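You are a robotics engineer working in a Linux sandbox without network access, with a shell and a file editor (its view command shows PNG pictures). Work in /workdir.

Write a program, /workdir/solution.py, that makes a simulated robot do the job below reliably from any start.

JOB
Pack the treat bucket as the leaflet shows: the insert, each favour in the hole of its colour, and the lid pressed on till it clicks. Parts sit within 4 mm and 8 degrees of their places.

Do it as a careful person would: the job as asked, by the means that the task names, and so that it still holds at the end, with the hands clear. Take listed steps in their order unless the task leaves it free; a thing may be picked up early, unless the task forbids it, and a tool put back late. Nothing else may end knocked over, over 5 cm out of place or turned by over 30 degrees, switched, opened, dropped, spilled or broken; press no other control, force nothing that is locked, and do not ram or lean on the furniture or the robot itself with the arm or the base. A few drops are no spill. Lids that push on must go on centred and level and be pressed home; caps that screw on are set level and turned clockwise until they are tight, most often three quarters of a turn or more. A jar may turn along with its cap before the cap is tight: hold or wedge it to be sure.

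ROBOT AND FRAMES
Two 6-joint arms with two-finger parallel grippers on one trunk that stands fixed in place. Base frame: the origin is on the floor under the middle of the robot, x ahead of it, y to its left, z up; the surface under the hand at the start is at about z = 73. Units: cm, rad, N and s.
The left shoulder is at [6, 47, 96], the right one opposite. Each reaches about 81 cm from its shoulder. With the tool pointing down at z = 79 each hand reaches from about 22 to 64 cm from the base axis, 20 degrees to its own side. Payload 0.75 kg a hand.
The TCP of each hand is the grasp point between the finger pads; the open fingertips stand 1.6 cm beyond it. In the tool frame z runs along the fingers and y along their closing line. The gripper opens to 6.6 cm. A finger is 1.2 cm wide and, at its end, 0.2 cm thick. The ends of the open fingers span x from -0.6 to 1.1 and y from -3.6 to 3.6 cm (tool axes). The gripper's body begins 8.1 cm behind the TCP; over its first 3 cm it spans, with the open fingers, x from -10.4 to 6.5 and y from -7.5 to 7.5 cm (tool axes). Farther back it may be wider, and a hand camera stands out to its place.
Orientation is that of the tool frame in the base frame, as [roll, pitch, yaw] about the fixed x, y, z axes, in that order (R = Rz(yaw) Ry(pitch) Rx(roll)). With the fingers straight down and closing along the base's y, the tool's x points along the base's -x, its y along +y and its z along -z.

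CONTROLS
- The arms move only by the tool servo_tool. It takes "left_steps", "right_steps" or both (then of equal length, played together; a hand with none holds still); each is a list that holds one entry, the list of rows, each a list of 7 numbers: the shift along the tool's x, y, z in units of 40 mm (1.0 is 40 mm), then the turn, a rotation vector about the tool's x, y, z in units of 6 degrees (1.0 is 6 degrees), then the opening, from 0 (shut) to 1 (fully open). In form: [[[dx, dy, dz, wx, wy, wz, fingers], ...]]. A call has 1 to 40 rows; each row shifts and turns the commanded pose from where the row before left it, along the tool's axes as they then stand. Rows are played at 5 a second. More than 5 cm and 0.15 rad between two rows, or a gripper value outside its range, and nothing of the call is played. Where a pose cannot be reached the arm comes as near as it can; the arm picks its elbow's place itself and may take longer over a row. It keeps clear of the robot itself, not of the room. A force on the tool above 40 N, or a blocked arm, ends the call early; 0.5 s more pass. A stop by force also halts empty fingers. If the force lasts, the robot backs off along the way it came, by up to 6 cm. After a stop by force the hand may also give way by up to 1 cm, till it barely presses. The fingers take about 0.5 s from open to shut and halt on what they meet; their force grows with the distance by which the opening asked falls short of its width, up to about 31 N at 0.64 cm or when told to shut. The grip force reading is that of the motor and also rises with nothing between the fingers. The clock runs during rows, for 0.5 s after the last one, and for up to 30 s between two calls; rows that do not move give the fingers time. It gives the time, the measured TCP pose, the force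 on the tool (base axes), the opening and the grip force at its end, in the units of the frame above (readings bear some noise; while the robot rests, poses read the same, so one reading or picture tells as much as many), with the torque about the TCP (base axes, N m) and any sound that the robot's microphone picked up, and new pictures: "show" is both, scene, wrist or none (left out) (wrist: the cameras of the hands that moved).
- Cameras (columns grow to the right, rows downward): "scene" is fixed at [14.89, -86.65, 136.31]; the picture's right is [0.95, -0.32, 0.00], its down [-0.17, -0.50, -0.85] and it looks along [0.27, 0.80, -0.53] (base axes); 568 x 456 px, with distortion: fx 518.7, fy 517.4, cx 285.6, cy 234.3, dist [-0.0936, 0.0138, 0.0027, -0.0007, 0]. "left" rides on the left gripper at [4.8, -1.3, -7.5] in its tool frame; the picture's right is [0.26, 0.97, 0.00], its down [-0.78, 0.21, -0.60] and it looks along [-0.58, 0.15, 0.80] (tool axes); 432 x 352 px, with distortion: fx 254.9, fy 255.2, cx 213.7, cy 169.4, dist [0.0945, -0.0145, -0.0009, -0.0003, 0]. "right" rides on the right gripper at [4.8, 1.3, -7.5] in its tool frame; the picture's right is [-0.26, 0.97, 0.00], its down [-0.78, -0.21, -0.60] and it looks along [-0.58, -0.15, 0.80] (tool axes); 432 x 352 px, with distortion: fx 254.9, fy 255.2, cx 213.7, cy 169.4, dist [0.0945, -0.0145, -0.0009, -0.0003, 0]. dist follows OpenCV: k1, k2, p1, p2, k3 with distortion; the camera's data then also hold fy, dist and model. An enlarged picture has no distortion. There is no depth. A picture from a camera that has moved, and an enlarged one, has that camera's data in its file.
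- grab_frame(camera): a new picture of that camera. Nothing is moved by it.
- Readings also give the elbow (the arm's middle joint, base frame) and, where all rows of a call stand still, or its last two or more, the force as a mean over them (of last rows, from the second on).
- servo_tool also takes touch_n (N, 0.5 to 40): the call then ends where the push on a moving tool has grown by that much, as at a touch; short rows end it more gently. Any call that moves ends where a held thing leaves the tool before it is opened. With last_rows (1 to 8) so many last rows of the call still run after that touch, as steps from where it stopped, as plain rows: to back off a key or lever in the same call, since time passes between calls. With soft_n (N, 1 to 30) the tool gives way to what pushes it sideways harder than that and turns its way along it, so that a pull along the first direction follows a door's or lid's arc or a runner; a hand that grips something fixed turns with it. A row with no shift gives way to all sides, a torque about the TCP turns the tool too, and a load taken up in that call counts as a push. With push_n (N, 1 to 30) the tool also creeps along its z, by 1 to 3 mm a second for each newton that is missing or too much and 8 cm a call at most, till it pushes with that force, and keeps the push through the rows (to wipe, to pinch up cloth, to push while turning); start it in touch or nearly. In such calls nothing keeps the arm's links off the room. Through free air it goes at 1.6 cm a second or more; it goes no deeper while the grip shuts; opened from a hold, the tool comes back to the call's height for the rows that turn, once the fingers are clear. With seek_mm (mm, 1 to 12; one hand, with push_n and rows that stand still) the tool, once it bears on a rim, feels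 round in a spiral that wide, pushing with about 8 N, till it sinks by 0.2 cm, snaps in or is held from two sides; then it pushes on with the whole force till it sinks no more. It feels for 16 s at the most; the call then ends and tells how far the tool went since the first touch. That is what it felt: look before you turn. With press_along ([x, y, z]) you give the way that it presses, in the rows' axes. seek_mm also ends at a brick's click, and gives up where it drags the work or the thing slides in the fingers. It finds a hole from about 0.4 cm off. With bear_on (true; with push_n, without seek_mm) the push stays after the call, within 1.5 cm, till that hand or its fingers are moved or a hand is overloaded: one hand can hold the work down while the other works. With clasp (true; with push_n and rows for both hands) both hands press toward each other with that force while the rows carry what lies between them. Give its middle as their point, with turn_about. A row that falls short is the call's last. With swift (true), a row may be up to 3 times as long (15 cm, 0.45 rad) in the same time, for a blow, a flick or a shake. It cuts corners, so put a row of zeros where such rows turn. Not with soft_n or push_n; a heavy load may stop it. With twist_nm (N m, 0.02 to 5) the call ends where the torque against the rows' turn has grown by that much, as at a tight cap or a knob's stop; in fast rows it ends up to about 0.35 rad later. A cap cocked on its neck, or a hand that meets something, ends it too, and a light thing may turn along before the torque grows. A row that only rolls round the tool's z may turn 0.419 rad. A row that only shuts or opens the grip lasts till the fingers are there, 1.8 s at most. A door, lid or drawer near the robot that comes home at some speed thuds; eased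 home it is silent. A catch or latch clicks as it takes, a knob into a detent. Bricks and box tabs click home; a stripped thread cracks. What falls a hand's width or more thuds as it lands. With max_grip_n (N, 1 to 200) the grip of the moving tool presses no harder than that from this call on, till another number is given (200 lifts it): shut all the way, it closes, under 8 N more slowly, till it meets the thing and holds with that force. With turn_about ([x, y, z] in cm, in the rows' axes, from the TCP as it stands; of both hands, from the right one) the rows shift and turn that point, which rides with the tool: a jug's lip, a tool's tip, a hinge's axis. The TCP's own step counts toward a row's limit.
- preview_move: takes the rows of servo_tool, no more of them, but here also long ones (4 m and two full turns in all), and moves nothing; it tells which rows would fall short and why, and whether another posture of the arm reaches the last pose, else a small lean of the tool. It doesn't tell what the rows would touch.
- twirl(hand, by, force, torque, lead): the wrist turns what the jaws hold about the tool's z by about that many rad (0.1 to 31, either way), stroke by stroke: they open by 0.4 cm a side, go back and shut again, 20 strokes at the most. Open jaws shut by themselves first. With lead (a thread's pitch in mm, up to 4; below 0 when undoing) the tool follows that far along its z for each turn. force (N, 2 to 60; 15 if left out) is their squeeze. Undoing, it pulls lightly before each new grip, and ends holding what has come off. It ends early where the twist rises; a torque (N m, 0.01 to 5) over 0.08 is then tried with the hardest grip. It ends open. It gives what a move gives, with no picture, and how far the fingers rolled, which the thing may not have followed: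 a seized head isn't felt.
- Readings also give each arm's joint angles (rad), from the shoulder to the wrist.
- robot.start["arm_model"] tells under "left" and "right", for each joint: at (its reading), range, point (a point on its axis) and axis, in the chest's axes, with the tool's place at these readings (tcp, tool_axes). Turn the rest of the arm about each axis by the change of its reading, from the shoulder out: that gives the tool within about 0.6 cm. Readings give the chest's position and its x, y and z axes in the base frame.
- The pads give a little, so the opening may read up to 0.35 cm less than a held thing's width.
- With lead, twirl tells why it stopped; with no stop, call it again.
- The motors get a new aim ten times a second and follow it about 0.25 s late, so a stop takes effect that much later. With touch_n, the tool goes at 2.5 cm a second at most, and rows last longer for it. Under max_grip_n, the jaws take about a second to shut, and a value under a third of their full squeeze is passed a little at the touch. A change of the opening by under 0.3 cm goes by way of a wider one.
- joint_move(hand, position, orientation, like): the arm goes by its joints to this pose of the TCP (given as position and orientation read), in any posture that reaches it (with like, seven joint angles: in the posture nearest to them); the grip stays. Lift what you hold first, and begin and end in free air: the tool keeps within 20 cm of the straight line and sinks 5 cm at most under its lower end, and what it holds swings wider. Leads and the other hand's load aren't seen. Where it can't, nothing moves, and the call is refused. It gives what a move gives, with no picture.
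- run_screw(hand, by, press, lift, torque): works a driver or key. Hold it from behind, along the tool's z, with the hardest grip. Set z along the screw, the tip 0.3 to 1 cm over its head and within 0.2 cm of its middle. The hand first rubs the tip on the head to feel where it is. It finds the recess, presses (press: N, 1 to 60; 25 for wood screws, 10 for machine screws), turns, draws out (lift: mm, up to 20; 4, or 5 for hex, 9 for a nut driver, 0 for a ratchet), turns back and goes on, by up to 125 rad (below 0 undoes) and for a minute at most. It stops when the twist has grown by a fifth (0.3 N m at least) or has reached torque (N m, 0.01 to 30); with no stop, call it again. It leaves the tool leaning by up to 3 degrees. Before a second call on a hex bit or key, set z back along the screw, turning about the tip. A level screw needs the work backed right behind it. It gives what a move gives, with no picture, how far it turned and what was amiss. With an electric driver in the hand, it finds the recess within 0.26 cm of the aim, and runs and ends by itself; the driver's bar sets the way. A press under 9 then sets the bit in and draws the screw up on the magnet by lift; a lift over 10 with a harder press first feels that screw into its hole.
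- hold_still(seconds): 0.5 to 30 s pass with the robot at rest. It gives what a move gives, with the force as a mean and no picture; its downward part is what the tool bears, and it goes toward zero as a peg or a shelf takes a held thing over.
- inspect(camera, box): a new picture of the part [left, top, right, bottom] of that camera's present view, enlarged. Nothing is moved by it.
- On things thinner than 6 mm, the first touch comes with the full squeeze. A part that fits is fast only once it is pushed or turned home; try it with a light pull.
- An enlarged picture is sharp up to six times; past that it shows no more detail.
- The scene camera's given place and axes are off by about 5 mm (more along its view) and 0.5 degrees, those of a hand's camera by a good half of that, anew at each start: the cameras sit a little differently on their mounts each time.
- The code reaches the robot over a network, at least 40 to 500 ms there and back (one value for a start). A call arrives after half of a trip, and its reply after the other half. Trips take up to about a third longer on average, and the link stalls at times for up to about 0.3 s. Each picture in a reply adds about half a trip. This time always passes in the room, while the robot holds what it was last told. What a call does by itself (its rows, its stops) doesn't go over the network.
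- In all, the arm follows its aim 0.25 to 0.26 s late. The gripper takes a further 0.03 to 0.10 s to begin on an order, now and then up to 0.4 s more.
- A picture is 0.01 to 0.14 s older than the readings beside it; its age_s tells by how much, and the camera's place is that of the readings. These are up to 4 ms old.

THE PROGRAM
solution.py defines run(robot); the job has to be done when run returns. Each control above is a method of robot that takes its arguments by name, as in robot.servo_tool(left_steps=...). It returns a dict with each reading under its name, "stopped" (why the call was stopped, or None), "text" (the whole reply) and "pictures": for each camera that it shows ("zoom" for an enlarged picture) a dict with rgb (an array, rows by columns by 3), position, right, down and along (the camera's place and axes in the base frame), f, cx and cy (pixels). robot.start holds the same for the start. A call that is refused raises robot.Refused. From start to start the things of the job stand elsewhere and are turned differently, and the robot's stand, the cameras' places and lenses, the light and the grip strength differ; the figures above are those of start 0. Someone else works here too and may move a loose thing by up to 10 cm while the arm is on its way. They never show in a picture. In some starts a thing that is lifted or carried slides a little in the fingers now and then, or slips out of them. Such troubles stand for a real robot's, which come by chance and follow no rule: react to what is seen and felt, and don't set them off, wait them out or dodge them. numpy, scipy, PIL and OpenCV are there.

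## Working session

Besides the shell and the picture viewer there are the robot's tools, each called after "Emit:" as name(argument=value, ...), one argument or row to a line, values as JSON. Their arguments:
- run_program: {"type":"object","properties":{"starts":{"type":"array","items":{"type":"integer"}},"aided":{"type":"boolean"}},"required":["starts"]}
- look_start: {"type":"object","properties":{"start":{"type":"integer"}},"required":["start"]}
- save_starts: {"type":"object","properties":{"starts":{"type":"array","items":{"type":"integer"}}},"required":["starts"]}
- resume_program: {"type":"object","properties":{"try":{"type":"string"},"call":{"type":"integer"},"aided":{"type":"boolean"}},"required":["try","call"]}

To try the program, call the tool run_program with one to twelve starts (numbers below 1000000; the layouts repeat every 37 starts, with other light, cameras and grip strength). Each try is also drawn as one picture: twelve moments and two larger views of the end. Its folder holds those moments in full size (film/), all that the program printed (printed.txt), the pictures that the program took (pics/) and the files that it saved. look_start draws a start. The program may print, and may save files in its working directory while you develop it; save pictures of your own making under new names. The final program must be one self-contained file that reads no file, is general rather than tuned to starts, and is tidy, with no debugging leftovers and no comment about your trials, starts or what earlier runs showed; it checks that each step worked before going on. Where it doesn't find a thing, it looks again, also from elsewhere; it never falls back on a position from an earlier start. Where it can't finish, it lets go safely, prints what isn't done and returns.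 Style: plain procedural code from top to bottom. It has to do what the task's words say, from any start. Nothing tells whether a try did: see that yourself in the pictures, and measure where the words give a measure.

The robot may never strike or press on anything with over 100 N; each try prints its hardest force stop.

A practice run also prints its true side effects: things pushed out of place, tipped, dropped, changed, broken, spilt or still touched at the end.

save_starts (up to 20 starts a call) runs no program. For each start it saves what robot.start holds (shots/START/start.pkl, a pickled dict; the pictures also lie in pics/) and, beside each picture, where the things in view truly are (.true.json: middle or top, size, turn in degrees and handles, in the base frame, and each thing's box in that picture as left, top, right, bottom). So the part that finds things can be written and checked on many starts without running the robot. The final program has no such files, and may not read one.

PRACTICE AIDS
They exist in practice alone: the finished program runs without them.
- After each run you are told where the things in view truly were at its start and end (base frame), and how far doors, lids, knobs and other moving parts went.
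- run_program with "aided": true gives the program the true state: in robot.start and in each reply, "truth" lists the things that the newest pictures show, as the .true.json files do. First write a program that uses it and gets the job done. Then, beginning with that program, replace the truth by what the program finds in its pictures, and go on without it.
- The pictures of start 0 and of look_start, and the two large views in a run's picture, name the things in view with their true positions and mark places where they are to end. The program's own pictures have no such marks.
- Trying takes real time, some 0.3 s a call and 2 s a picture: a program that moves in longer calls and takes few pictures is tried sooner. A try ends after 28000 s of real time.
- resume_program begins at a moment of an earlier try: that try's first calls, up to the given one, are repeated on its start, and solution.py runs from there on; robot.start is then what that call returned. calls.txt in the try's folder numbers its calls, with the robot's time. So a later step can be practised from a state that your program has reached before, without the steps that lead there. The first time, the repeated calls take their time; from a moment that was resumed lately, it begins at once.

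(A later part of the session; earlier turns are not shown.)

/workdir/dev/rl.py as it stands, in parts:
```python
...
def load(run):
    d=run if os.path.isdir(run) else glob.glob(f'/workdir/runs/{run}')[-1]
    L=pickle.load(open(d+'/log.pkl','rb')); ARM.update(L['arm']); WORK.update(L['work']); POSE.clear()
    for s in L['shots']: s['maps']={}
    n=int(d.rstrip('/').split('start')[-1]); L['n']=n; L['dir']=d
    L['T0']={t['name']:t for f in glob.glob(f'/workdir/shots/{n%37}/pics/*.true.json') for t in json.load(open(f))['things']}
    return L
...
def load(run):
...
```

```bash
cd /workdir && cat src/40_plan.py src/45_choose.py dev/logwrap.py dev/exp4.py
```

```text
# ---------------------------------------------------------------- keeping clear

def gap_to_part(points, size, is_round):
    """The distance from points to an upright part; below zero inside it."""
    x, y, z = np.moveaxis(points, -1, 0)
    beyond = np.stack(([np.hypot(x, y) - size[0] / 2] if is_round else [abs(x) - size[0] / 2, abs(y) - size[1] / 2])
                      + [abs(z - size[2] / 2) - size[2] / 2])
    return np.linalg.norm(np.maximum(beyond, 0), axis=0) + np.minimum(beyond.max(0), 0)


def gap_to_thing(points, name, pose, parts=slice(None)):
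    points = carry(inv(pose), points)
    if name == "bucket":
        radius, z = np.hypot(points[..., 0], points[..., 1]), points[..., 2]
        wall = np.interp(z, [0, RIM_HEIGHT], [FLOOR_RADIUS, RIM_RADIUS - 0.15])
        return np.hypot(radius - wall, np.maximum(z - RIM_HEIGHT + 0.15, 0)) - 0.15
    return np.min([np.full(points.shape[:-1], 99.0)] + [gap_to_part(points, *part) for part in PARTS[name][parts]], 0)


def gap_to_room(points):
    """The distance to the table, the board, the leaflet and the robot's stand. Until the board is found, anything
    may stand on the table."""
    x, z = points[..., 0], points[..., 2]
    stand = np.maximum(x - 15, z - BOARD_Z - 13)
    if "holder" not in POSE:
        return np.min([stand, z - BOARD_Z - 16, np.maximum(55 - x, z - BOARD_Z - 29)], 0)
    board = carry(inv(POSE["holder"] @ shift(*BOARD_FROM_HOLDER, -BOARD_SIZE[2])), points)
    leaflet = carry(inv(POSE["holder"] @ shift(*LEAFLET_FROM_HOLDER)), points)
    before = leaflet[..., 2] * np.sin(LEAFLET_LEAN) - (leaflet[..., 0] + LEAFLET_SIZE[0] / 2) * np.cos(LEAFLET_LEAN)
    return np.min([stand, board[..., 2], gap_to_part(board, BOARD_SIZE, False),
                   np.maximum(gap_to_part(leaflet, LEAFLET_SIZE, False), before) - 0.7], 0)


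def gripper_gap(poses, opening, gripped=None):
    """How far the gripper stays from everything at each pose, the part that it grips aside."""
    z = np.linspace(FINGER[-1, 0], FINGER[0, 0], 10)
    x0, x1, y0, y1 = (np.interp(z, FINGER[::-1, 0], column) for column in FINGER[::-1, 1:].T)
    balls = np.vstack([BODY] + [np.c_[x, side * (opening / 2 + y), z, 0 * z]
                                for x in (x0, (x0 + x1) / 2, x1) for y in (y0, y1) for side in (1, -1)])
    points = carry(poses, balls[:, :3])
    gaps = [gap_to_thing(points, name, pose, slice(-1 if name == gripped else None)) for name, pose in POSE.items()]
    return (np.min([gap_to_room(points), *gaps], 0) - balls[:, 3]).min(-1)


def thing_gap(name, poses):
    """How far a thing would stay from the other things at each pose."""
    points = carry(poses, skin(name))
    return np.min([gap_to_thing(points, other, pose) for other, pose in POSE.items() if other != name], (0, -1))


def path_gap(hand, path):
    arm, poses = ARM[hand], forward(hand, path)
    gaps = gripper_gap(poses, max(arm["opening"], arm["width"]))
    if arm["holds"]:
        load = poses @ arm["grasp"]
        gaps = np.min([gaps, thing_gap(arm["holds"], load), gap_to_room(carry(load, skin(arm["holds"]))).min(-1)], 0)
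    return gaps


def rise(hand, pose, heights):
    """Joint angles that take the lowest point straight up from a pose, the tool leaning as its reach demands."""
    tip = carry(pose, lowest_point(hand)[None])[0]
    about = shift(*tip) @ turn("z", bearing(hand, pose[:3, 3] - WRIST_TO_TCP * pose[:3, 2]))
    leans = about @ turn("y", -np.arange(0, 0.9, 0.01)) @ inv(about) @ pose
    choices = shift(z=heights)[:, None] @ leans
    reach = stretch(hand, choices)
    most = max(UPPER_ARM + FOREARM - 1.0, stretch(hand, pose) + 0.01)
    q = inverse(hand, choices[np.arange(len(heights)), np.argmin(np.maximum(reach, most), 1)])
    last = inverse(hand, pose)
    for row in q:       # past a straight wrist, the same pose is nearer with the forearm rolled the other way
        other = row * [1, 1, 1, 1, -1, 1] - np.pi * np.sign(row) * [0, 0, 0, 1, 0, 1]
        last = row[:] = min(row, other, key=lambda angles: abs(angles - last).sum())
    return q


def route(hand, goal):
    """The lowest way up, across and down to a pose that keeps well clear. Gives its joint angles, or None."""
    start, best = tool(hand), (-0.3, None)
    tips = carry(np.array([start, goal]), lowest_point(hand)[None])[:, 0, 2]
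    for level in np.r_[-np.inf, np.arange(tips.min() + 3, BOARD_Z + 39, 2.5)]:
        up, down = (rise(hand, pose, np.linspace(0, height, int(height / 1.2) + 2))
                    for pose, height in zip((start, goal), np.maximum(level - tips, 0)))
        n = int(np.max(abs(down[-1] - up[-1]) / [0.03, 0.03, 0.04, 0.07, 0.06, 0.09])) + 2
        path = np.vstack([up, np.linspace(up[-1], down[-1], n), down[::-1]])
        gaps = path_gap(hand, path)
        tips_on_way = carry(forward(hand, path), lowest_point(hand)[None])[:, 0]
        wanted = np.full(len(path), 2.0)
        for end in (0, -1):     # near its ends the way need only be as free as they are
            aside = np.linalg.norm((tips_on_way - tips_on_way[end])[:, :2], axis=1) + 5 * abs(path - path[end])[:, 5]
            wanted = np.minimum(wanted, min(gaps[end] - 0.1, 0.15) + 0.5 * aside)
        spare = np.min(gaps - wanted) - 9 * (abs(path[:, 3:]).max() > 3.0)
        if spare >= 0:
            return path
        best = max(best, (spare, path), key=lambda choice: choice[0])
    return best[1]


def travel(hand, goal):
    """Take the tool to a pose, gently at both ends. Tells whether it got there."""
    if ARM[hand]["adrift"] and path_gap(hand, joints(hand)[None])[0] > 1:
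        take_over(hand)
    path = route(hand, goal)
    if path is None:
        dbg('NO ROUTE', hand, goal[:3, 3])
        return False
    marks = carry(forward(hand, path), np.array([lowest_point(hand), [0, 0, -WRIST_TO_TCP], [15, 0, -10], [0, 15, -10]]))
    lengths = np.linalg.norm(np.diff(marks, axis=0), axis=-1).max(1) + 1e-9
    gone = np.r_[0, np.cumsum(lengths)]
    pace = np.clip(0.8 + 0.5 * np.minimum(gone, gone[-1] - gone), 0, 3.5)
    pace = np.minimum(pace, 1.0 + 0.8 * np.maximum(path_gap(hand, path), 0))
    rows = np.r_[0, np.cumsum(lengths / pace[1:])]
    times = np.linspace(0, rows[-1], int(rows[-1]) + 2)[1:]
    stopped, _ = follow(hand, np.stack([np.interp(times, rows, column) for column in path.T], 1))
    return not stopped


def park(hand):
    """Draw a hand back to its own side."""
    x, y, z = ARM[hand]["shoulder"]
    goal = shift(x + 24, y + 3 * SIDE[hand], z + 10) @ pointing(0.1 * SIDE[hand])
    return np.linalg.norm((tool(hand) - goal)[:3, 3]) < 8 or travel(hand, goal)


def other_hand(hand):
    return HANDS[hand == "left"]


# ---------------------------------------------------------------- looking round

def survey(hand, aside=0.0):
    """Pictures of a hand's half of the table from several places."""
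    shots = []
    park(other_hand(hand))
    for radius, turned, lean in ([(27, 0.2, -0.1), (42, 0.6, -0.05), (33, 1.05, -0.15)]):
        yaw = SIDE[hand] * (turned + aside)
        goal = shift(*ARM[hand]["shoulder"]) @ turn("z", yaw) @ shift(radius, 0, 14) @ pointing(0, lean)
        if travel(hand, goal):
            shots.append(look(hand))
    return shots


def views_of(hand, points, distances, count=1500):
    """Random poses in which a hand can stand and has all these points in its picture, clear of its fingers."""
    arm, middle, draw = ARM[hand], points.mean(0), WORK["dice"].uniform
    turns = (pointing(bearing(hand, middle) + draw(-0.6, 0.6, count), draw(-0.3, 0.8, count)) @ turn("z", draw(-1.8, 1.8, count)))
    rays = np.c_[draw(-0.15, 0.15, count), draw(-0.4, 0.0, count), np.ones(count)]
    ahead = carry(arm["mount"], rays / np.linalg.norm(rays, axis=1, keepdims=True) * draw(*distances, (count, 1)))
    poses = shift(*(middle - carry(turns, ahead[:, None])[:, 0]).T) @ turns
    poses = poses[(ease(hand, poses) > 1.5) & (inverse(hand, poses)[:, 4] > 0.3)]
    blank = dict(arm["lens"], hand=hand, width=arm["width"], maps={})
    poses = poses[sample(blank, "open", pixels(blank, carry(inv(poses @ arm["mount"]), points))).mean(1) > 0.95]
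    return poses[gripper_gap(poses, FULL_OPENING) > 3]


def calibrate_on_insert(hand):
    """Sight the insert from unlike poses. Tells whether enough sightings were had."""
    park(other_hand(hand))
    taken, used = 0, [joints(hand)]
    for _ in range(10):
        disc = carry(POSE["insert"], circle(6.8, DISC_HEIGHT, 12))
        poses = views_of(hand, disc, (24, 40))
        if not len(poses):
            break
        angles = inverse(hand, poses)
        apart = np.linalg.norm((angles[:, None] - used) * [2, 1.5, 1, 1, 1, 0.7], axis=-1).min(1)
        used.append(angles[np.argmax(apart)])
        if not travel(hand, poses[np.argmax(apart)]):
            continue
        shot = look(hand, carry(POSE["insert"], circle(8.0 if taken > 1 else 11.0, DISC_HEIGHT, 12)))
        pose = locate("insert", [shot])
        if pose is not None:
            pose, support, doubt = fit("insert", [shot], pose, [1, 1, 3, 0.1, 0.1, 0.1], 0.4)
            if support > 0.5:
                add_sighting(shot, pose, doubt)
                balance_colours(shot, pose)
                m = calibrate()
                dbg('calib', hand, float(support), m, POSE['insert'][:3, 3])
                taken += 1
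        if taken == 7:
            break
    return taken >= 5


def sight(hand, name):
    """Measure a thing from where the hand is. Tells whether it was seen about where it was thought to be."""
    known = POSE[name]
    shot = look(hand, carry(known, skin(name) * [1.15, 1.15, 1]))
    results = []
    for guess in [known] + variants(name, known)[1:]:
        results.append(fit(name, [shot], guess, leeway(name, guess, 1.0))[:2])
        if stands(guess) and results[-1][1] > 0.85:
            break
    pose, support = max(results, key=lambda result: result[1])
    dbg('sight', hand, name, shot['id'], (pose - known)[:3, 3], np.degrees(steps_of(inv(known) @ pose)[3:]), np.array([r[1] for r in results]))
    if support > 0.55:
        POSE[name] = pose
    return support > 0.55


def view(hand, name, distances=(22, 38), unlike=None):
    """Go to a pose from which a thing shows well: one near by, or one unlike some joint angles."""
    points = carry(POSE[name], np.vstack([edges[1] for edges in outline(name, np.array([0.0, 0.0, 60.0]))])[::4])
    poses = views_of(hand, points, distances)
    way = np.linalg.norm((inverse(hand, poses) - (joints(hand) if unlike is None else unlike)) * [2, 1.5, 1, 1, 1, 0.4], axis=1)
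    order = np.argsort(way if unlike is None else -way)[:60]
    if not len(order):
        return False
    shown = [unhidden(name, points, (poses[i] @ ARM[hand]["mount"])[:3, 3], POSE).mean() for i in order]
    return travel(hand, poses[order[np.argmax(shown - np.arange(len(order)) / 400)]])


def find_again(hand, name):
    """Look for a thing that is not where it was: near there, then all over the table. Tells whether it was found."""
    shots, last = [], POSE.pop(name, None)
    if last is not None:
        around = last[:3, 3] * [1, 1, 0] + circle(9, BOARD_Z + 4, 8)
        for _ in range(2):
            poses = views_of(hand, around, (36, 48))
            if len(poses) and travel(hand, poses[np.argsort(abs(inverse(hand, poses) - joints(hand)).sum(1))[len(poses) // 4 * len(shots)]]):
                shots.append(look(hand))
    pose = locate(name, shots, last[:3, 3]) if shots else None
    for aside in (0.0, 0.2, -0.2):
        if pose is None:
            pose = locate(name, survey(hand, aside) + survey(other_hand(hand), aside))
    if pose is not None:
        POSE[name] = pose
    return pose is not None


# ---------------------------------------------------------------- choosing grips and places

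def grip_width(name, grips):
    size, is_round = PARTS[name][-1]
    return np.full(grips.shape[:-2], size[0]) if is_round else abs(grips[..., 0, 1]) * size[0] + abs(grips[..., 1, 1]) * size[1]


def grips_on(name):
    """The ways to grip a thing near its top, as tool poses in its frame, and how far each leans."""
    size, is_round = PARTS[name][-1]
    yaws = np.arange(24) * np.pi / 12 if is_round else np.arange(4) * np.pi / 2
    if stands(POSE[name]):
        yaw, lean, depth, back = mesh(yaws, np.radians(np.arange(-20, 66, 5)), [0.8 if name == "lid" else 1.3], [0])
    else:
        yaw, lean, depth, back = mesh(yaws, np.radians([-75, -65, -55, -45, 45, 55, 65, 75]), [2, 3.5], [0, 0.4, 0.8, 1.1])
    grips = shift(z=size[2] - depth) @ pointing(yaw, lean) @ shift(-0.25, 0, -back)
    level = abs((POSE[name] @ grips)[:, 2, 1]) < 0.2
    return grips[level], lean[level]


def strain(hand, poses):
    """The cost of holding the arm in each pose."""
    spare = ease(hand, poses)
    return np.where(spare > 0, 2 * ramp(spare, 2.5, 0) + 0.1 * abs(inverse(hand, poses)[..., 5]), np.inf)


def crowding(name, poses, openings):
    """The cost of having the gripper so near to other things, at each pose and on the way down to it."""
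    gaps = np.zeros(len(poses))
    for opening in np.unique(openings.round(1)):
        alike = openings.round(1) == opening
        gaps[alike] = gripper_gap(shift(z=np.array([0, 2, 4.5]))[:, None] @ poses[alike], opening, name).min(0)
    return np.where(gaps > 0.02, 4 * ramp(gaps, 1.2, 0) ** 2, np.inf)


def final_places(name):
    """The poses, all equally right, in which a thing is packed."""
    size, is_round = PARTS[name][0]
    count = 24 if is_round else 4 if size[0] == size[1] else 2
    if name in FAVOURS:
        place = POSE["insert"] @ hole_of(name) @ shift(z=INSERT_FLOOR - DISC_HEIGHT)
    else:
        place = POSE["bucket"] @ shift(z=BUCKET_FLOOR if name == "insert" else RIM_HEIGHT - LID_OVERLAP)
    return place @ turn("z", np.arange(count) * 2 * np.pi / count), np.zeros(count)


def resting_places(name):
    """Free places on the board from which the hand that is nearer to the bucket can take a thing, and their costs."""
    radius, bucket = PARTS[name][0][0][1] / 2, POSE["bucket"][:3, 3]
    x, y = mesh(*[np.arange(radius + 2 - side / 2, side / 2 - radius - 2, 1.5) for side in BOARD_SIZE[:2]])
    places = POSE["holder"] @ shift(*BOARD_FROM_HOLDER) @ shift(x, y)
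    places = shift(places[:, 0, 3], places[:, 1, 3], BOARD_Z)
    shoulder = min((arm["shoulder"] for arm in ARM.values()), key=lambda place: np.linalg.norm(place - bucket))
    reach, way = (np.linalg.norm((places[:, :3, 3] - place)[:, :2], axis=1) for place in (shoulder, bucket))
    gaps = np.minimum(thing_gap(name, places), gap_to_room(carry(places, circle(radius, 8, 12))).min(-1))
    room = 1.0 if name == "insert" else 2.5
    costs = 0.4 * np.maximum(reach - 54, 0) + 3 * ramp(gaps, room + 3.5, room) + 0.03 * way
    kept = np.flatnonzero((gaps > room) & (way > RIM_RADIUS) & (reach < 68))
    kept = kept[WORK["dice"].permutation(len(kept))[:150]]
    turns = turn("z", np.arange(24) * np.pi / 12)
    return (places[kept, None] @ turns).reshape(-1, 4, 4), np.repeat(costs[kept], 24)


def best_way(hand, name, grips, grip_costs, places, place_costs):
    """The cheapest pair of a grip and a place to put a thing with it, as (cost, grip, place)."""
    costs = np.stack([place_costs + cost + strain(hand, places @ grip) for grip, cost in zip(grips, grip_costs)], 1)
    order, best = np.argsort(costs, None), (np.inf, None, None)
    for first in range(0, min(len(order), 6000), 300):
        i, j = np.unravel_index(order[first:first + 300], costs.shape)
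        if costs[i[0], j[0]] >= best[0]:
            break
        full = costs[i, j] + crowding(name, places[i] @ grips[j], grip_width(name, grips[j]) + 0.8)
        k = np.argmin(full)
        best = min(best, (full[k], grips[j[k]], places[i[k]]), key=lambda way: way[0])
    return best


def choose(name):
    """How to move a thing next: (cost, hand, grip, place, whether that is its final place)."""
    grips, leans = grips_on(name)
    ways, resting = [(np.inf, None, None, None, False)], resting_places(name)
    for hand in HANDS:
        costs = strain(hand, POSE[name] @ grips)
        can = np.isfinite(costs)
        costs[can] += crowding(name, POSE[name] @ grips[can], grip_width(name, grips[can]) + 1.6)
        upright = 0.25 if name == "insert" else 0.17
        for final, places, lean_costs in ((True, final_places(name), ((leans - 0.05) / upright) ** 2 + 99 * (leans > 0.6)),
                                          (False, resting, 5 + 1.5 * abs(leans) + (leans < 0))):
            total = costs + lean_costs + (not stands(POSE[name])) * 3 * (1 + (POSE[name] @ grips)[:, 2, 2])
            kept = np.argsort(total)[:200 if final else 50]
            kept = kept[total[kept] < 50]
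            if len(kept) and len(places[0]):
                cost, grip, place = best_way(hand, name, grips[kept], total[kept], *places)
                ways.append((cost, hand, grip, place, final))
    return min(ways, key=lambda way: way[0])


# ======== development only ========
import pickle as _pk, time as _tm, traceback as _tb
_LOG = dict(shots=[], events=[], calls=[])
_OUT = []
def dbg(*a):
    np.set_printoptions(precision=2, suppress=True, linewidth=220)
    _OUT.append('[%d %.0fs] ' % (len(_LOG['calls']), _LOG.get('t', 0)) + ' '.join(('%.2f' % x if isinstance(x, float) else str(x)) for x in a))
class _Robot:
    def __init__(s, r): s._r = r; s.start = r.start; s.Refused = r.Refused
    def __getattr__(s, n):
        f = getattr(s._r, n)
        def g(**k):
            r = f(**k)
            _LOG['t'] = r.get('time', _LOG.get('t', 0))
            _LOG['calls'].append((n, k, {a: b for a, b in r.items() if a not in ('pictures', 'text')}))
            if r.get('truth'): _LOG['truth'] = {t['name']: t for t in r['truth']}
            if r.get('stopped'): dbg('STOPPED', r['stopped'])
            for key in r:
                if 'sound' in key or 'hear' in key: dbg('SOUND', key, r[key])
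            return r
        return g
_look = look
def look(*a, **k):
    s = _look(*a, **k)
    _LOG['shots'].append(dict({a: b for a, b in s.items() if a != 'maps'}, eye=eye(s), call=len(_LOG['calls']), truth=_LOG.get('truth'),
        pose={a: b.copy() for a, b in POSE.items()}, holds=ARM[s['hand']]['holds'], grasp=ARM[s['hand']]['grasp']))
    s['id'] = len(_LOG['shots']) - 1
    return s
_run = run
def run(robot):
    try:
        _run(_Robot(robot))
    except Exception:
        dbg(_tb.format_exc()); print(_tb.format_exc()[-600:])
    finally:
        open('dbg.txt', 'w').write('\n'.join(_OUT) + '\n')
        _LOG['arm'] = ARM; _LOG['start'] = {k: v for k, v in robot.start.items()}; _LOG['work'] = {k: v for k, v in WORK.items() if k != 'robot'}
        _pk.dump(_LOG, open('log.pkl', 'wb'))
def run(robot):
    set_up(robot)
    shots = survey("right") + survey("left")
    for shot in shots[::-1]:
        pose = locate("insert", [shot])
        if pose is not None: break
    POSE["insert"] = pose
    WORK["stays"].append([pose[0,3], pose[1,3], yaw_of(pose), 0, 0.01])
    for hand in HANDS: calibrate_on_insert(hand)
    for h in HANDS: dbg(h, np.degrees(ARM[h]['errors'][:6]), ARM[h]['errors'][6:9], np.degrees(ARM[h]['errors'][9:]), WORK['board_z'])
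    for name in ["holder", "bucket", "lid", *FAVOURS]:
        pose = locate(name, shots)
        if pose is not None: POSE[name] = pose
    park("right")
```

View /workdir/start0/pics/000_scene.png

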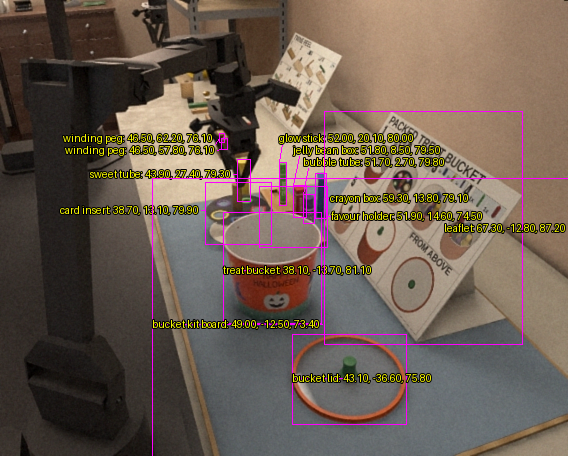

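```bash
cd /workdir && cat dev/lib.py dev/rl.py dev/fake.py dev/t12.py dev/t5.py dev/recal.py; ls runs/009_start2 runs/009_start2/*/ | head -60; cat runs/009_start2/printed.txt; python -c "
import json;d=json.load(open('start0/pics/000_scene.true.json'));print(json.dumps(d)[:3000])"
```

```text
import glob,pickle,sys,os,json,time
sys.path.insert(0,'/workdir/dev')
from mont import mont
for f in sorted(glob.glob('/workdir/src/*.py')): exec(compile(open(f).read(),f,'exec'),globals())
np.set_printoptions(precision=2,suppress=True,linewidth=220)
TN={'insert':'card insert','lid':'bucket lid','bucket':'treat bucket','holder':'favour holder'}
def true_pose(T,name):
    t=T[TN.get(name,name)]; yaw=np.radians(t['yaw']+90)
    if t['tilt']>45:
        return shift(*t['centre'])@turn('z',yaw)@turn('y',np.pi/2)@shift(z=-PARTS[name][0][0][2]/2)
    return shift(t['centre'][0],t['centre'][1],t['foot_top_z'][0])@turn('z',yaw)
def draw(shot,items,cam=None,k=1,text=''):
    im=cv2.resize(shot['rgb'][...,::-1],None,fx=k,fy=k,interpolation=cv2.INTER_CUBIC); cam=eye(shot) if cam is None else cam
    m=cv2.resize((layer(shot,'open')*255).astype(np.uint8),None,fx=k,fy=k)
    cv2.drawContours(im,cv2.findContours((m<128).astype(np.uint8),cv2.RETR_LIST,cv2.CHAIN_APPROX_NONE)[0],-1,(0,140,255),1)
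    for name,pose in items:
        if name not in PARTS: continue
        tc=inv(cam)@pose
        for col,P,w,o in outline(name,inv(tc)[:3,3]):
            for u in pixels(shot,carry(tc,P)):
                if abs(u).max()<5000: cv2.circle(im,tuple(((u+0.5)*k*8-4).astype(int)),8,(255,0,255) if col!='purple' else (0,255,255),-1,cv2.LINE_AA,3)
    if text: cv2.putText(im,text,(3,14),0,0.45,(0,0,0),3); cv2.putText(im,text,(3,14),0,0.45,(255,255,255),1)
    return im
from lib import *
import lib
QUIET=[True]
def dbg(*a):
    if not QUIET[0]: print(*a)
lib.dbg=dbg
def load(run):
    d=run if os.path.isdir(run) else glob.glob(f'/workdir/runs/{run}')[-1]
    L=pickle.load(open(d+'/log.pkl','rb')); ARM.update(L['arm']); WORK.update(L['work']); POSE.clear()
    for s in L['shots']: s['maps']={}
    n=int(d.rstrip('/').split('start')[-1]); L['n']=n; L['dir']=d
    L['T0']={t['name']:t for f in glob.glob(f'/workdir/shots/{n%37}/pics/*.true.json') for t in json.load(open(f))['things']}
    return L
def err(n,P,T):
    if P is None: return 'NONE'
    h=PARTS[n][0][0][2]/2 if n in FAVOURS else 0; c=np.array([[0,0,h]])
    e=(carry(P,c)-carry(T,c))[0]; a=np.degrees(angle_between(P[:3,2],T[:3,2])); y=''
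    if n=='insert' or not PARTS[n][0][1]:
        m=360 if n=='insert' else 90 if 'jelly' in n else 180; y=' y%.0f'%((np.degrees(steps_of(inv(T)@P)[5])+m/2)%m-m/2)
    return '%.1f/%.1f t%.0f%s'%(np.hypot(*e[:2]),e[2],a,y)
_load=load
def load(run):
    L=_load(run)
    for t in L['start'].get('truth') or []: L['T0'][t['name']]=t
    b=L['T0']['bucket kit board']
    if 'favour holder' not in L['T0']:
        c=(shift(*b['centre'])@turn('z',np.radians(b['yaw']+90))@shift(2.5,27.15))[:3,3]
        L['T0']['favour holder']=dict(b,centre=c,foot_top_z=[73.9,75.1])
    return L
# kinematic stand-in for the robot, for planner tests
from lib import *
import lib
def dbg(*a): pass
lib.dbg=dbg
class Fake:
    class Refused(Exception): pass
    def __init__(s,n):
        s.start=pickle.load(open(f'/workdir/shots/{n}/start.pkl','rb')); s.T={h:frame(Rotation.from_euler('xyz',s.start[h+'_orientation']).as_matrix(),s.start[h+'_position']) for h in HANDS}; s.w={h:6.6 for h in HANDS}; s.rows=0; s.calls=0
        s.truth={t['name']:t for t in json.load(open(glob.glob(f'/workdir/shots/{n}/pics/*scene*.true.json')[0]))['things']}
    def reply(s):
        r=dict(stopped=None,text='')
        for h in HANDS: r.update({h+'_position':s.T[h][:3,3].tolist(),h+'_orientation':Rotation.from_matrix(s.T[h][:3,:3]).as_euler('xyz'),h+'_grip_width':s.w[h]})
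        return r
    def servo_tool(s,**k):
        s.calls+=1
        for h in HANDS:
            for row in k.get(h+'_steps',[[]])[0]:
                s.T[h]=s.T[h]@nudge(np.r_[np.array(row[:3])*4,np.radians(np.array(row[3:6])*6)]); s.w[h]=row[6]*6.6; s.rows+=1
        return s.reply()
    def joint_move(s,hand,position,orientation,like):
        s.T[hand]=frame(Rotation.from_euler('xyz',orientation).as_matrix(),position); return s.reply()
    def inspect(s,camera,box):
        C=s.T[camera]@ARM[camera]['mount']
        return dict(pictures=dict(zoom=dict(rgb=np.zeros((349,432,3),np.uint8),f=255,cx=214,cy=169,position=C[:3,3],right=C[:3,0],down=C[:3,1],along=C[:3,2])))
from fake import *
def tp(r,n):
    T=r.truth
    if 'favour holder' not in T:
        b=T['bucket kit board']; c=(shift(*b['centre'])@turn('z',np.radians(b['yaw']+90))@shift(2.5,27.15))[:3,3]; T['favour holder']=dict(b,centre=c,foot_top_z=[73.9,75.1])
    return true_pose(T,n)
def lean(g): return np.degrees(np.arctan2(g[2,0],-g[2,2]))
def go(h,T,o):
    if not travel(h,T): o.append('!ROUTE'); r.T[h]=T; ARM[h]['command']=inv(shift(*ARM[h]['shoulder']))@T; note(r.reply())
if __name__=='__main__':
 for n in map(int,sys.argv[1:]):
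  r=Fake(n); 
  for f in glob.glob(f'shots/{n}/pics/*.true.json'):
    for t in json.load(open(f))['things']: r.truth.setdefault(t['name'],t)
  set_up(r); t=time.time(); o=[]
  for k in ['holder','bucket','lid','insert',*FAVOURS]: POSE[k]=tp(r,k)
  for name in ['insert',*FAVOURS,'lid']:
    o.append('|'+name[:3])
    for hop in range(4):
        cost,h,grip,place,final=choose(name)
        if h is None: o.append('!NONE'); POSE.pop(name); break
        o.append('%s%.0f:%.0f'%(h[0].upper() if final else h[0],lean(grip),cost))
        park(other_hand(h)); w=float(grip_width(name,grip)); ARM[h]['opening']=w+1.6; r.w[h]=ARM[h]['width']=w+1.6
        go(h,forward(h,rise(h,POSE[name]@grip,np.array([4.5]))[0]),o); glide(h,POSE[name]@grip)
        ARM[h].update(holds=name,grasp=inv(grip),opening=w); r.w[h]=ARM[h]['width']=w; POSE.pop(name)
        go(h,forward(h,rise(h,place@grip,np.array([(6.5 if name in FAVOURS else 16 if name=='insert' else 2) if final else 2]))[0]),o); glide(h,place@grip)
        ARM[h].update(holds=None,opening=w+0.8); r.w[h]=ARM[h]['width']=w+.8; POSE[name]=place
        if final: break
  print(n,' '.join(o),r.rows,'%.0fs'%(time.time()-t),flush=True)
from recal import *
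for d in sorted(glob.glob('runs/009_*')):
    L=load(d); S=L['shots'][:8]; t=time.time(); o=[]; m=recal(L); G=gauge(L)
    sup=[]; lib.dbg=lambda *a: sup.append(a[-1])
    for n in ['holder','bucket','lid',*FAVOURS]:
        P=locate(n,S); o.append(n[:3]+' '+err(n,P,G@true_pose(L['T0'],n))+' s%.2f'%sup[-1])
    print(L['n'],'m%.1f'%m.mean(),'|'.join(o),'%.0fs'%(time.time()-t))
from rl import *
def recal(L):
    """redo the calibration of an old survey run with the present code"""
    P=L['shots'][-1]['pose']['insert']; S=[]
    for s in L['shots'][8:]:
        s['guess']=inv(s['eye'])@P
    for h in HANDS: ARM[h].update(errors=np.r_[ARM[h]['errors'][:12],np.zeros(6)],base=shift(*ARM[h]['shoulder']))
    WORK['sightings']=[]; WORK['stays']=[[P[0,3],P[1,3],0,yaw_of(P),0.01]]
    for s in L['shots'][8:]:
        pose,sup,d=fit('insert',[s],P,[1,1,3,.1,.1,.1],0.6)
        if sup>0.5: add_sighting(s,pose,d)
    return calibrate()
def gauge(L):
    return POSE['insert']@inv(true_pose(L['T0'],'insert'))
runs/009_start2:
calls.txt
dbg.txt
film
film.png
log.pkl
pics
printed.txt
solution.py

runs/009_start2/film/:
00_0s.png
01_14s.png
02_20s.png
03_36s.png
04_57s.png
05_66s.png
06_78s.png
07_84s.png
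08_100s.png
09_116s.png
10_122s.png
11_141s.png

runs/009_start2/pics/:
000_left.json
000_left.png
000_right.json
000_right.png
000_scene.json
000_scene.png
004_zoom.json
004_zoom.png
006_zoom.json
006_zoom.png
009_zoom.json
009_zoom.png
011_zoom.json
011_zoom.png
015_zoom.json
015_zoom.png
017_zoom.json
017_zoom.png
020_zoom.json
020_zoom.png
022_zoom.json
022_zoom.png
025_zoom.json
025_zoom.png
028_zoom.json
028_zoom.png
030_zoom.json
030_zoom.png
033_zoom.json
033_zoom.png
035_zoom.json
035_zoom.png
038_zoom.json
038_zoom.png
041_zoom.jsonTraceback (most recent call last):
  File "<string>", line 2, in <module>
    import json;d=json.load(open('start0/pics/000_scene.true.json'));print(json.dumps(d)[:3000])
                            ~~~~^^^^^^^^^^^^^^^^^^^^^^^^^^^^^^^^^^^
FileNotFoundError: [Errno 2] No such file or directory: 'start0/pics/000_scene.true.json'
```

```bash
cd /workdir && ls out | head -80; cat dev/mont.py; python - <<'E'
import json,glob
d=json.load(open(glob.glob('shots/0/pics/*scene*.true.json')[0]))
for t in d['things']: print(json.dumps(t))
E
```

```text
a.txt
b.txt
cal.pkl
fit1.pkl
fit1b.pkl
geo.pkl
m.png
m2.png
m3.png
ov0.png
ov12.png
ov18.png
ov6.png
rect.png
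import sys,cv2,numpy as np
def mont(files,out,cols=3,scale=1.0):
    ims=[cv2.imread(f) if isinstance(f,str) else f for f in files]
    h=max(i.shape[0] for i in ims); w=max(i.shape[1] for i in ims)
    P=[]
    for i,f in zip(ims,files):
        p=np.zeros((h,w,3),np.uint8); p[:i.shape[0],:i.shape[1]]=i
        if isinstance(f,str): cv2.putText(p,f.split('/')[-1][:-4],(3,12),0,0.4,(255,255,0),1)
        P.append(p)
    while len(P)%cols: P.append(P[0]*0)
    m=np.vstack([np.hstack(P[k:k+cols]) for k in range(0,len(P),cols)])
    if scale!=1: m=cv2.resize(m,None,fx=scale,fy=scale,interpolation=cv2.INTER_AREA if scale<1 else cv2.INTER_CUBIC)
    cv2.imwrite(out,m)
if __name__=='__main__':
    mont(sys.argv[4:],sys.argv[1],int(sys.argv[2]),float(sys.argv[3]))
{"name": "treat bucket", "centre": [38.1, -13.7, 81.1], "size": [17.4, 17.4, 14.4], "yaw": -103.0, "tilt": 0, "foot_top_z": [73.9, 88.3], "box": [223, 212, 321, 323]}
{"name": "card insert", "centre": [38.7, 13.1, 79.9], "size": [14.8, 14.8, 12.0], "yaw": 176.0, "tilt": 0, "foot_top_z": [73.9, 85.9], "box": [205, 182, 271, 244]}
{"name": "bubble tube", "centre": [51.7, 2.7, 79.8], "size": [2.2, 2.2, 11.4], "yaw": -91.0, "tilt": 0, "foot_top_z": [74.1, 85.5], "box": [303, 194, 314, 223]}
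{"name": "sweet tube", "centre": [43.9, 27.4, 79.3], "size": [2.9, 2.9, 10.8], "yaw": -140.0, "tilt": 0, "foot_top_z": [73.9, 84.7], "box": [237, 159, 250, 201]}
{"name": "crayon box", "centre": [59.3, 13.8, 79.1], "size": [3.6, 1.7, 10.4], "yaw": -108.0, "tilt": 0, "foot_top_z": [73.9, 84.3], "box": [315, 173, 326, 218]}
{"name": "jelly bean box", "centre": [51.8, 8.5, 79.5], "size": [2.2, 2.2, 10.8], "yaw": -91.0, "tilt": 0, "foot_top_z": [74.1, 84.9], "box": [293, 185, 306, 217]}
{"name": "glow stick", "centre": [52.0, 20.1, 80.0], "size": [1.6, 1.6, 11.8], "yaw": -91.0, "tilt": 0, "foot_top_z": [74.1, 85.9], "box": [279, 162, 286, 205]}
{"name": "bucket lid", "centre": [43.1, -36.6, 75.8], "size": [18.2, 18.2, 3.7], "yaw": 103.0, "tilt": 0, "foot_top_z": [73.9, 77.6], "box": [292, 334, 406, 424]}
{"name": "bucket kit board", "centre": [49.0, -12.5, 73.4], "size": [86.0, 58.0, 0.9], "yaw": -91.0, "tilt": 0, "foot_top_z": [73.0, 73.9], "box": [152, 178, 586, 476]}
{"name": "winding peg", "centre": [46.5, 62.2, 76.1], "size": [1.8, 1.8, 5.7], "yaw": -90.0, "tilt": 0, "foot_top_z": [73.3, 79.0], "box": [219, 133, 224, 142]}
{"name": "winding peg", "centre": [46.5, 57.8, 76.1], "size": [1.8, 1.8, 5.7], "yaw": -90.0, "tilt": 0, "foot_top_z": [73.3, 79.0], "box": [221, 138, 227, 149]}
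{"name": "leaflet", "centre": [67.3, -12.8, 87.2], "size": [42.0, 19.3, 26.5], "yaw": -91.0, "tilt": 0, "foot_top_z": [73.9, 100.4], "box": [324, 111, 522, 344]}
{"name": "favour holder", "centre": [51.9, 14.6, 74.5], "size": [28.7, 7.0, 1.2], "yaw": -91.0, "tilt": 0, "foot_top_z": [73.9, 75.1], "box": [259, 186, 327, 247]}
```

```bash
cd /workdir && export OMP_NUM_THREADS=1 && python - <<'E'
import sys; sys.path.insert(0,'dev')
from rl import *
L=load('runs/009_start2')
ims=[s['rgb'][...,::-1] for s in L['shots'][8:20]]
import numpy as np
rows=[np.hstack([cv2.resize(i,(360,292)) for i in ims[k:k+4]]) for k in (0,4,8)]
cv2.imwrite('out/a.png',np.vstack(rows))
print(L['calls'][3][2].keys())
E
```

```text
dict_keys(['stopped', 'time', 'left_position', 'left_orientation', 'left_wrist_force', 'left_torque', 'left_grip_width', 'left_gripper_force', 'left_joint angles', 'left_elbow', 'right_position', 'right_orientation', 'right_wrist_force', 'right_torque', 'right_grip_width', 'right_gripper_force', 'right_joint angles', 'right_elbow', "right joints allow a turn about the tool's z of", 'chest position', 'chest axes', 'truth'])
```

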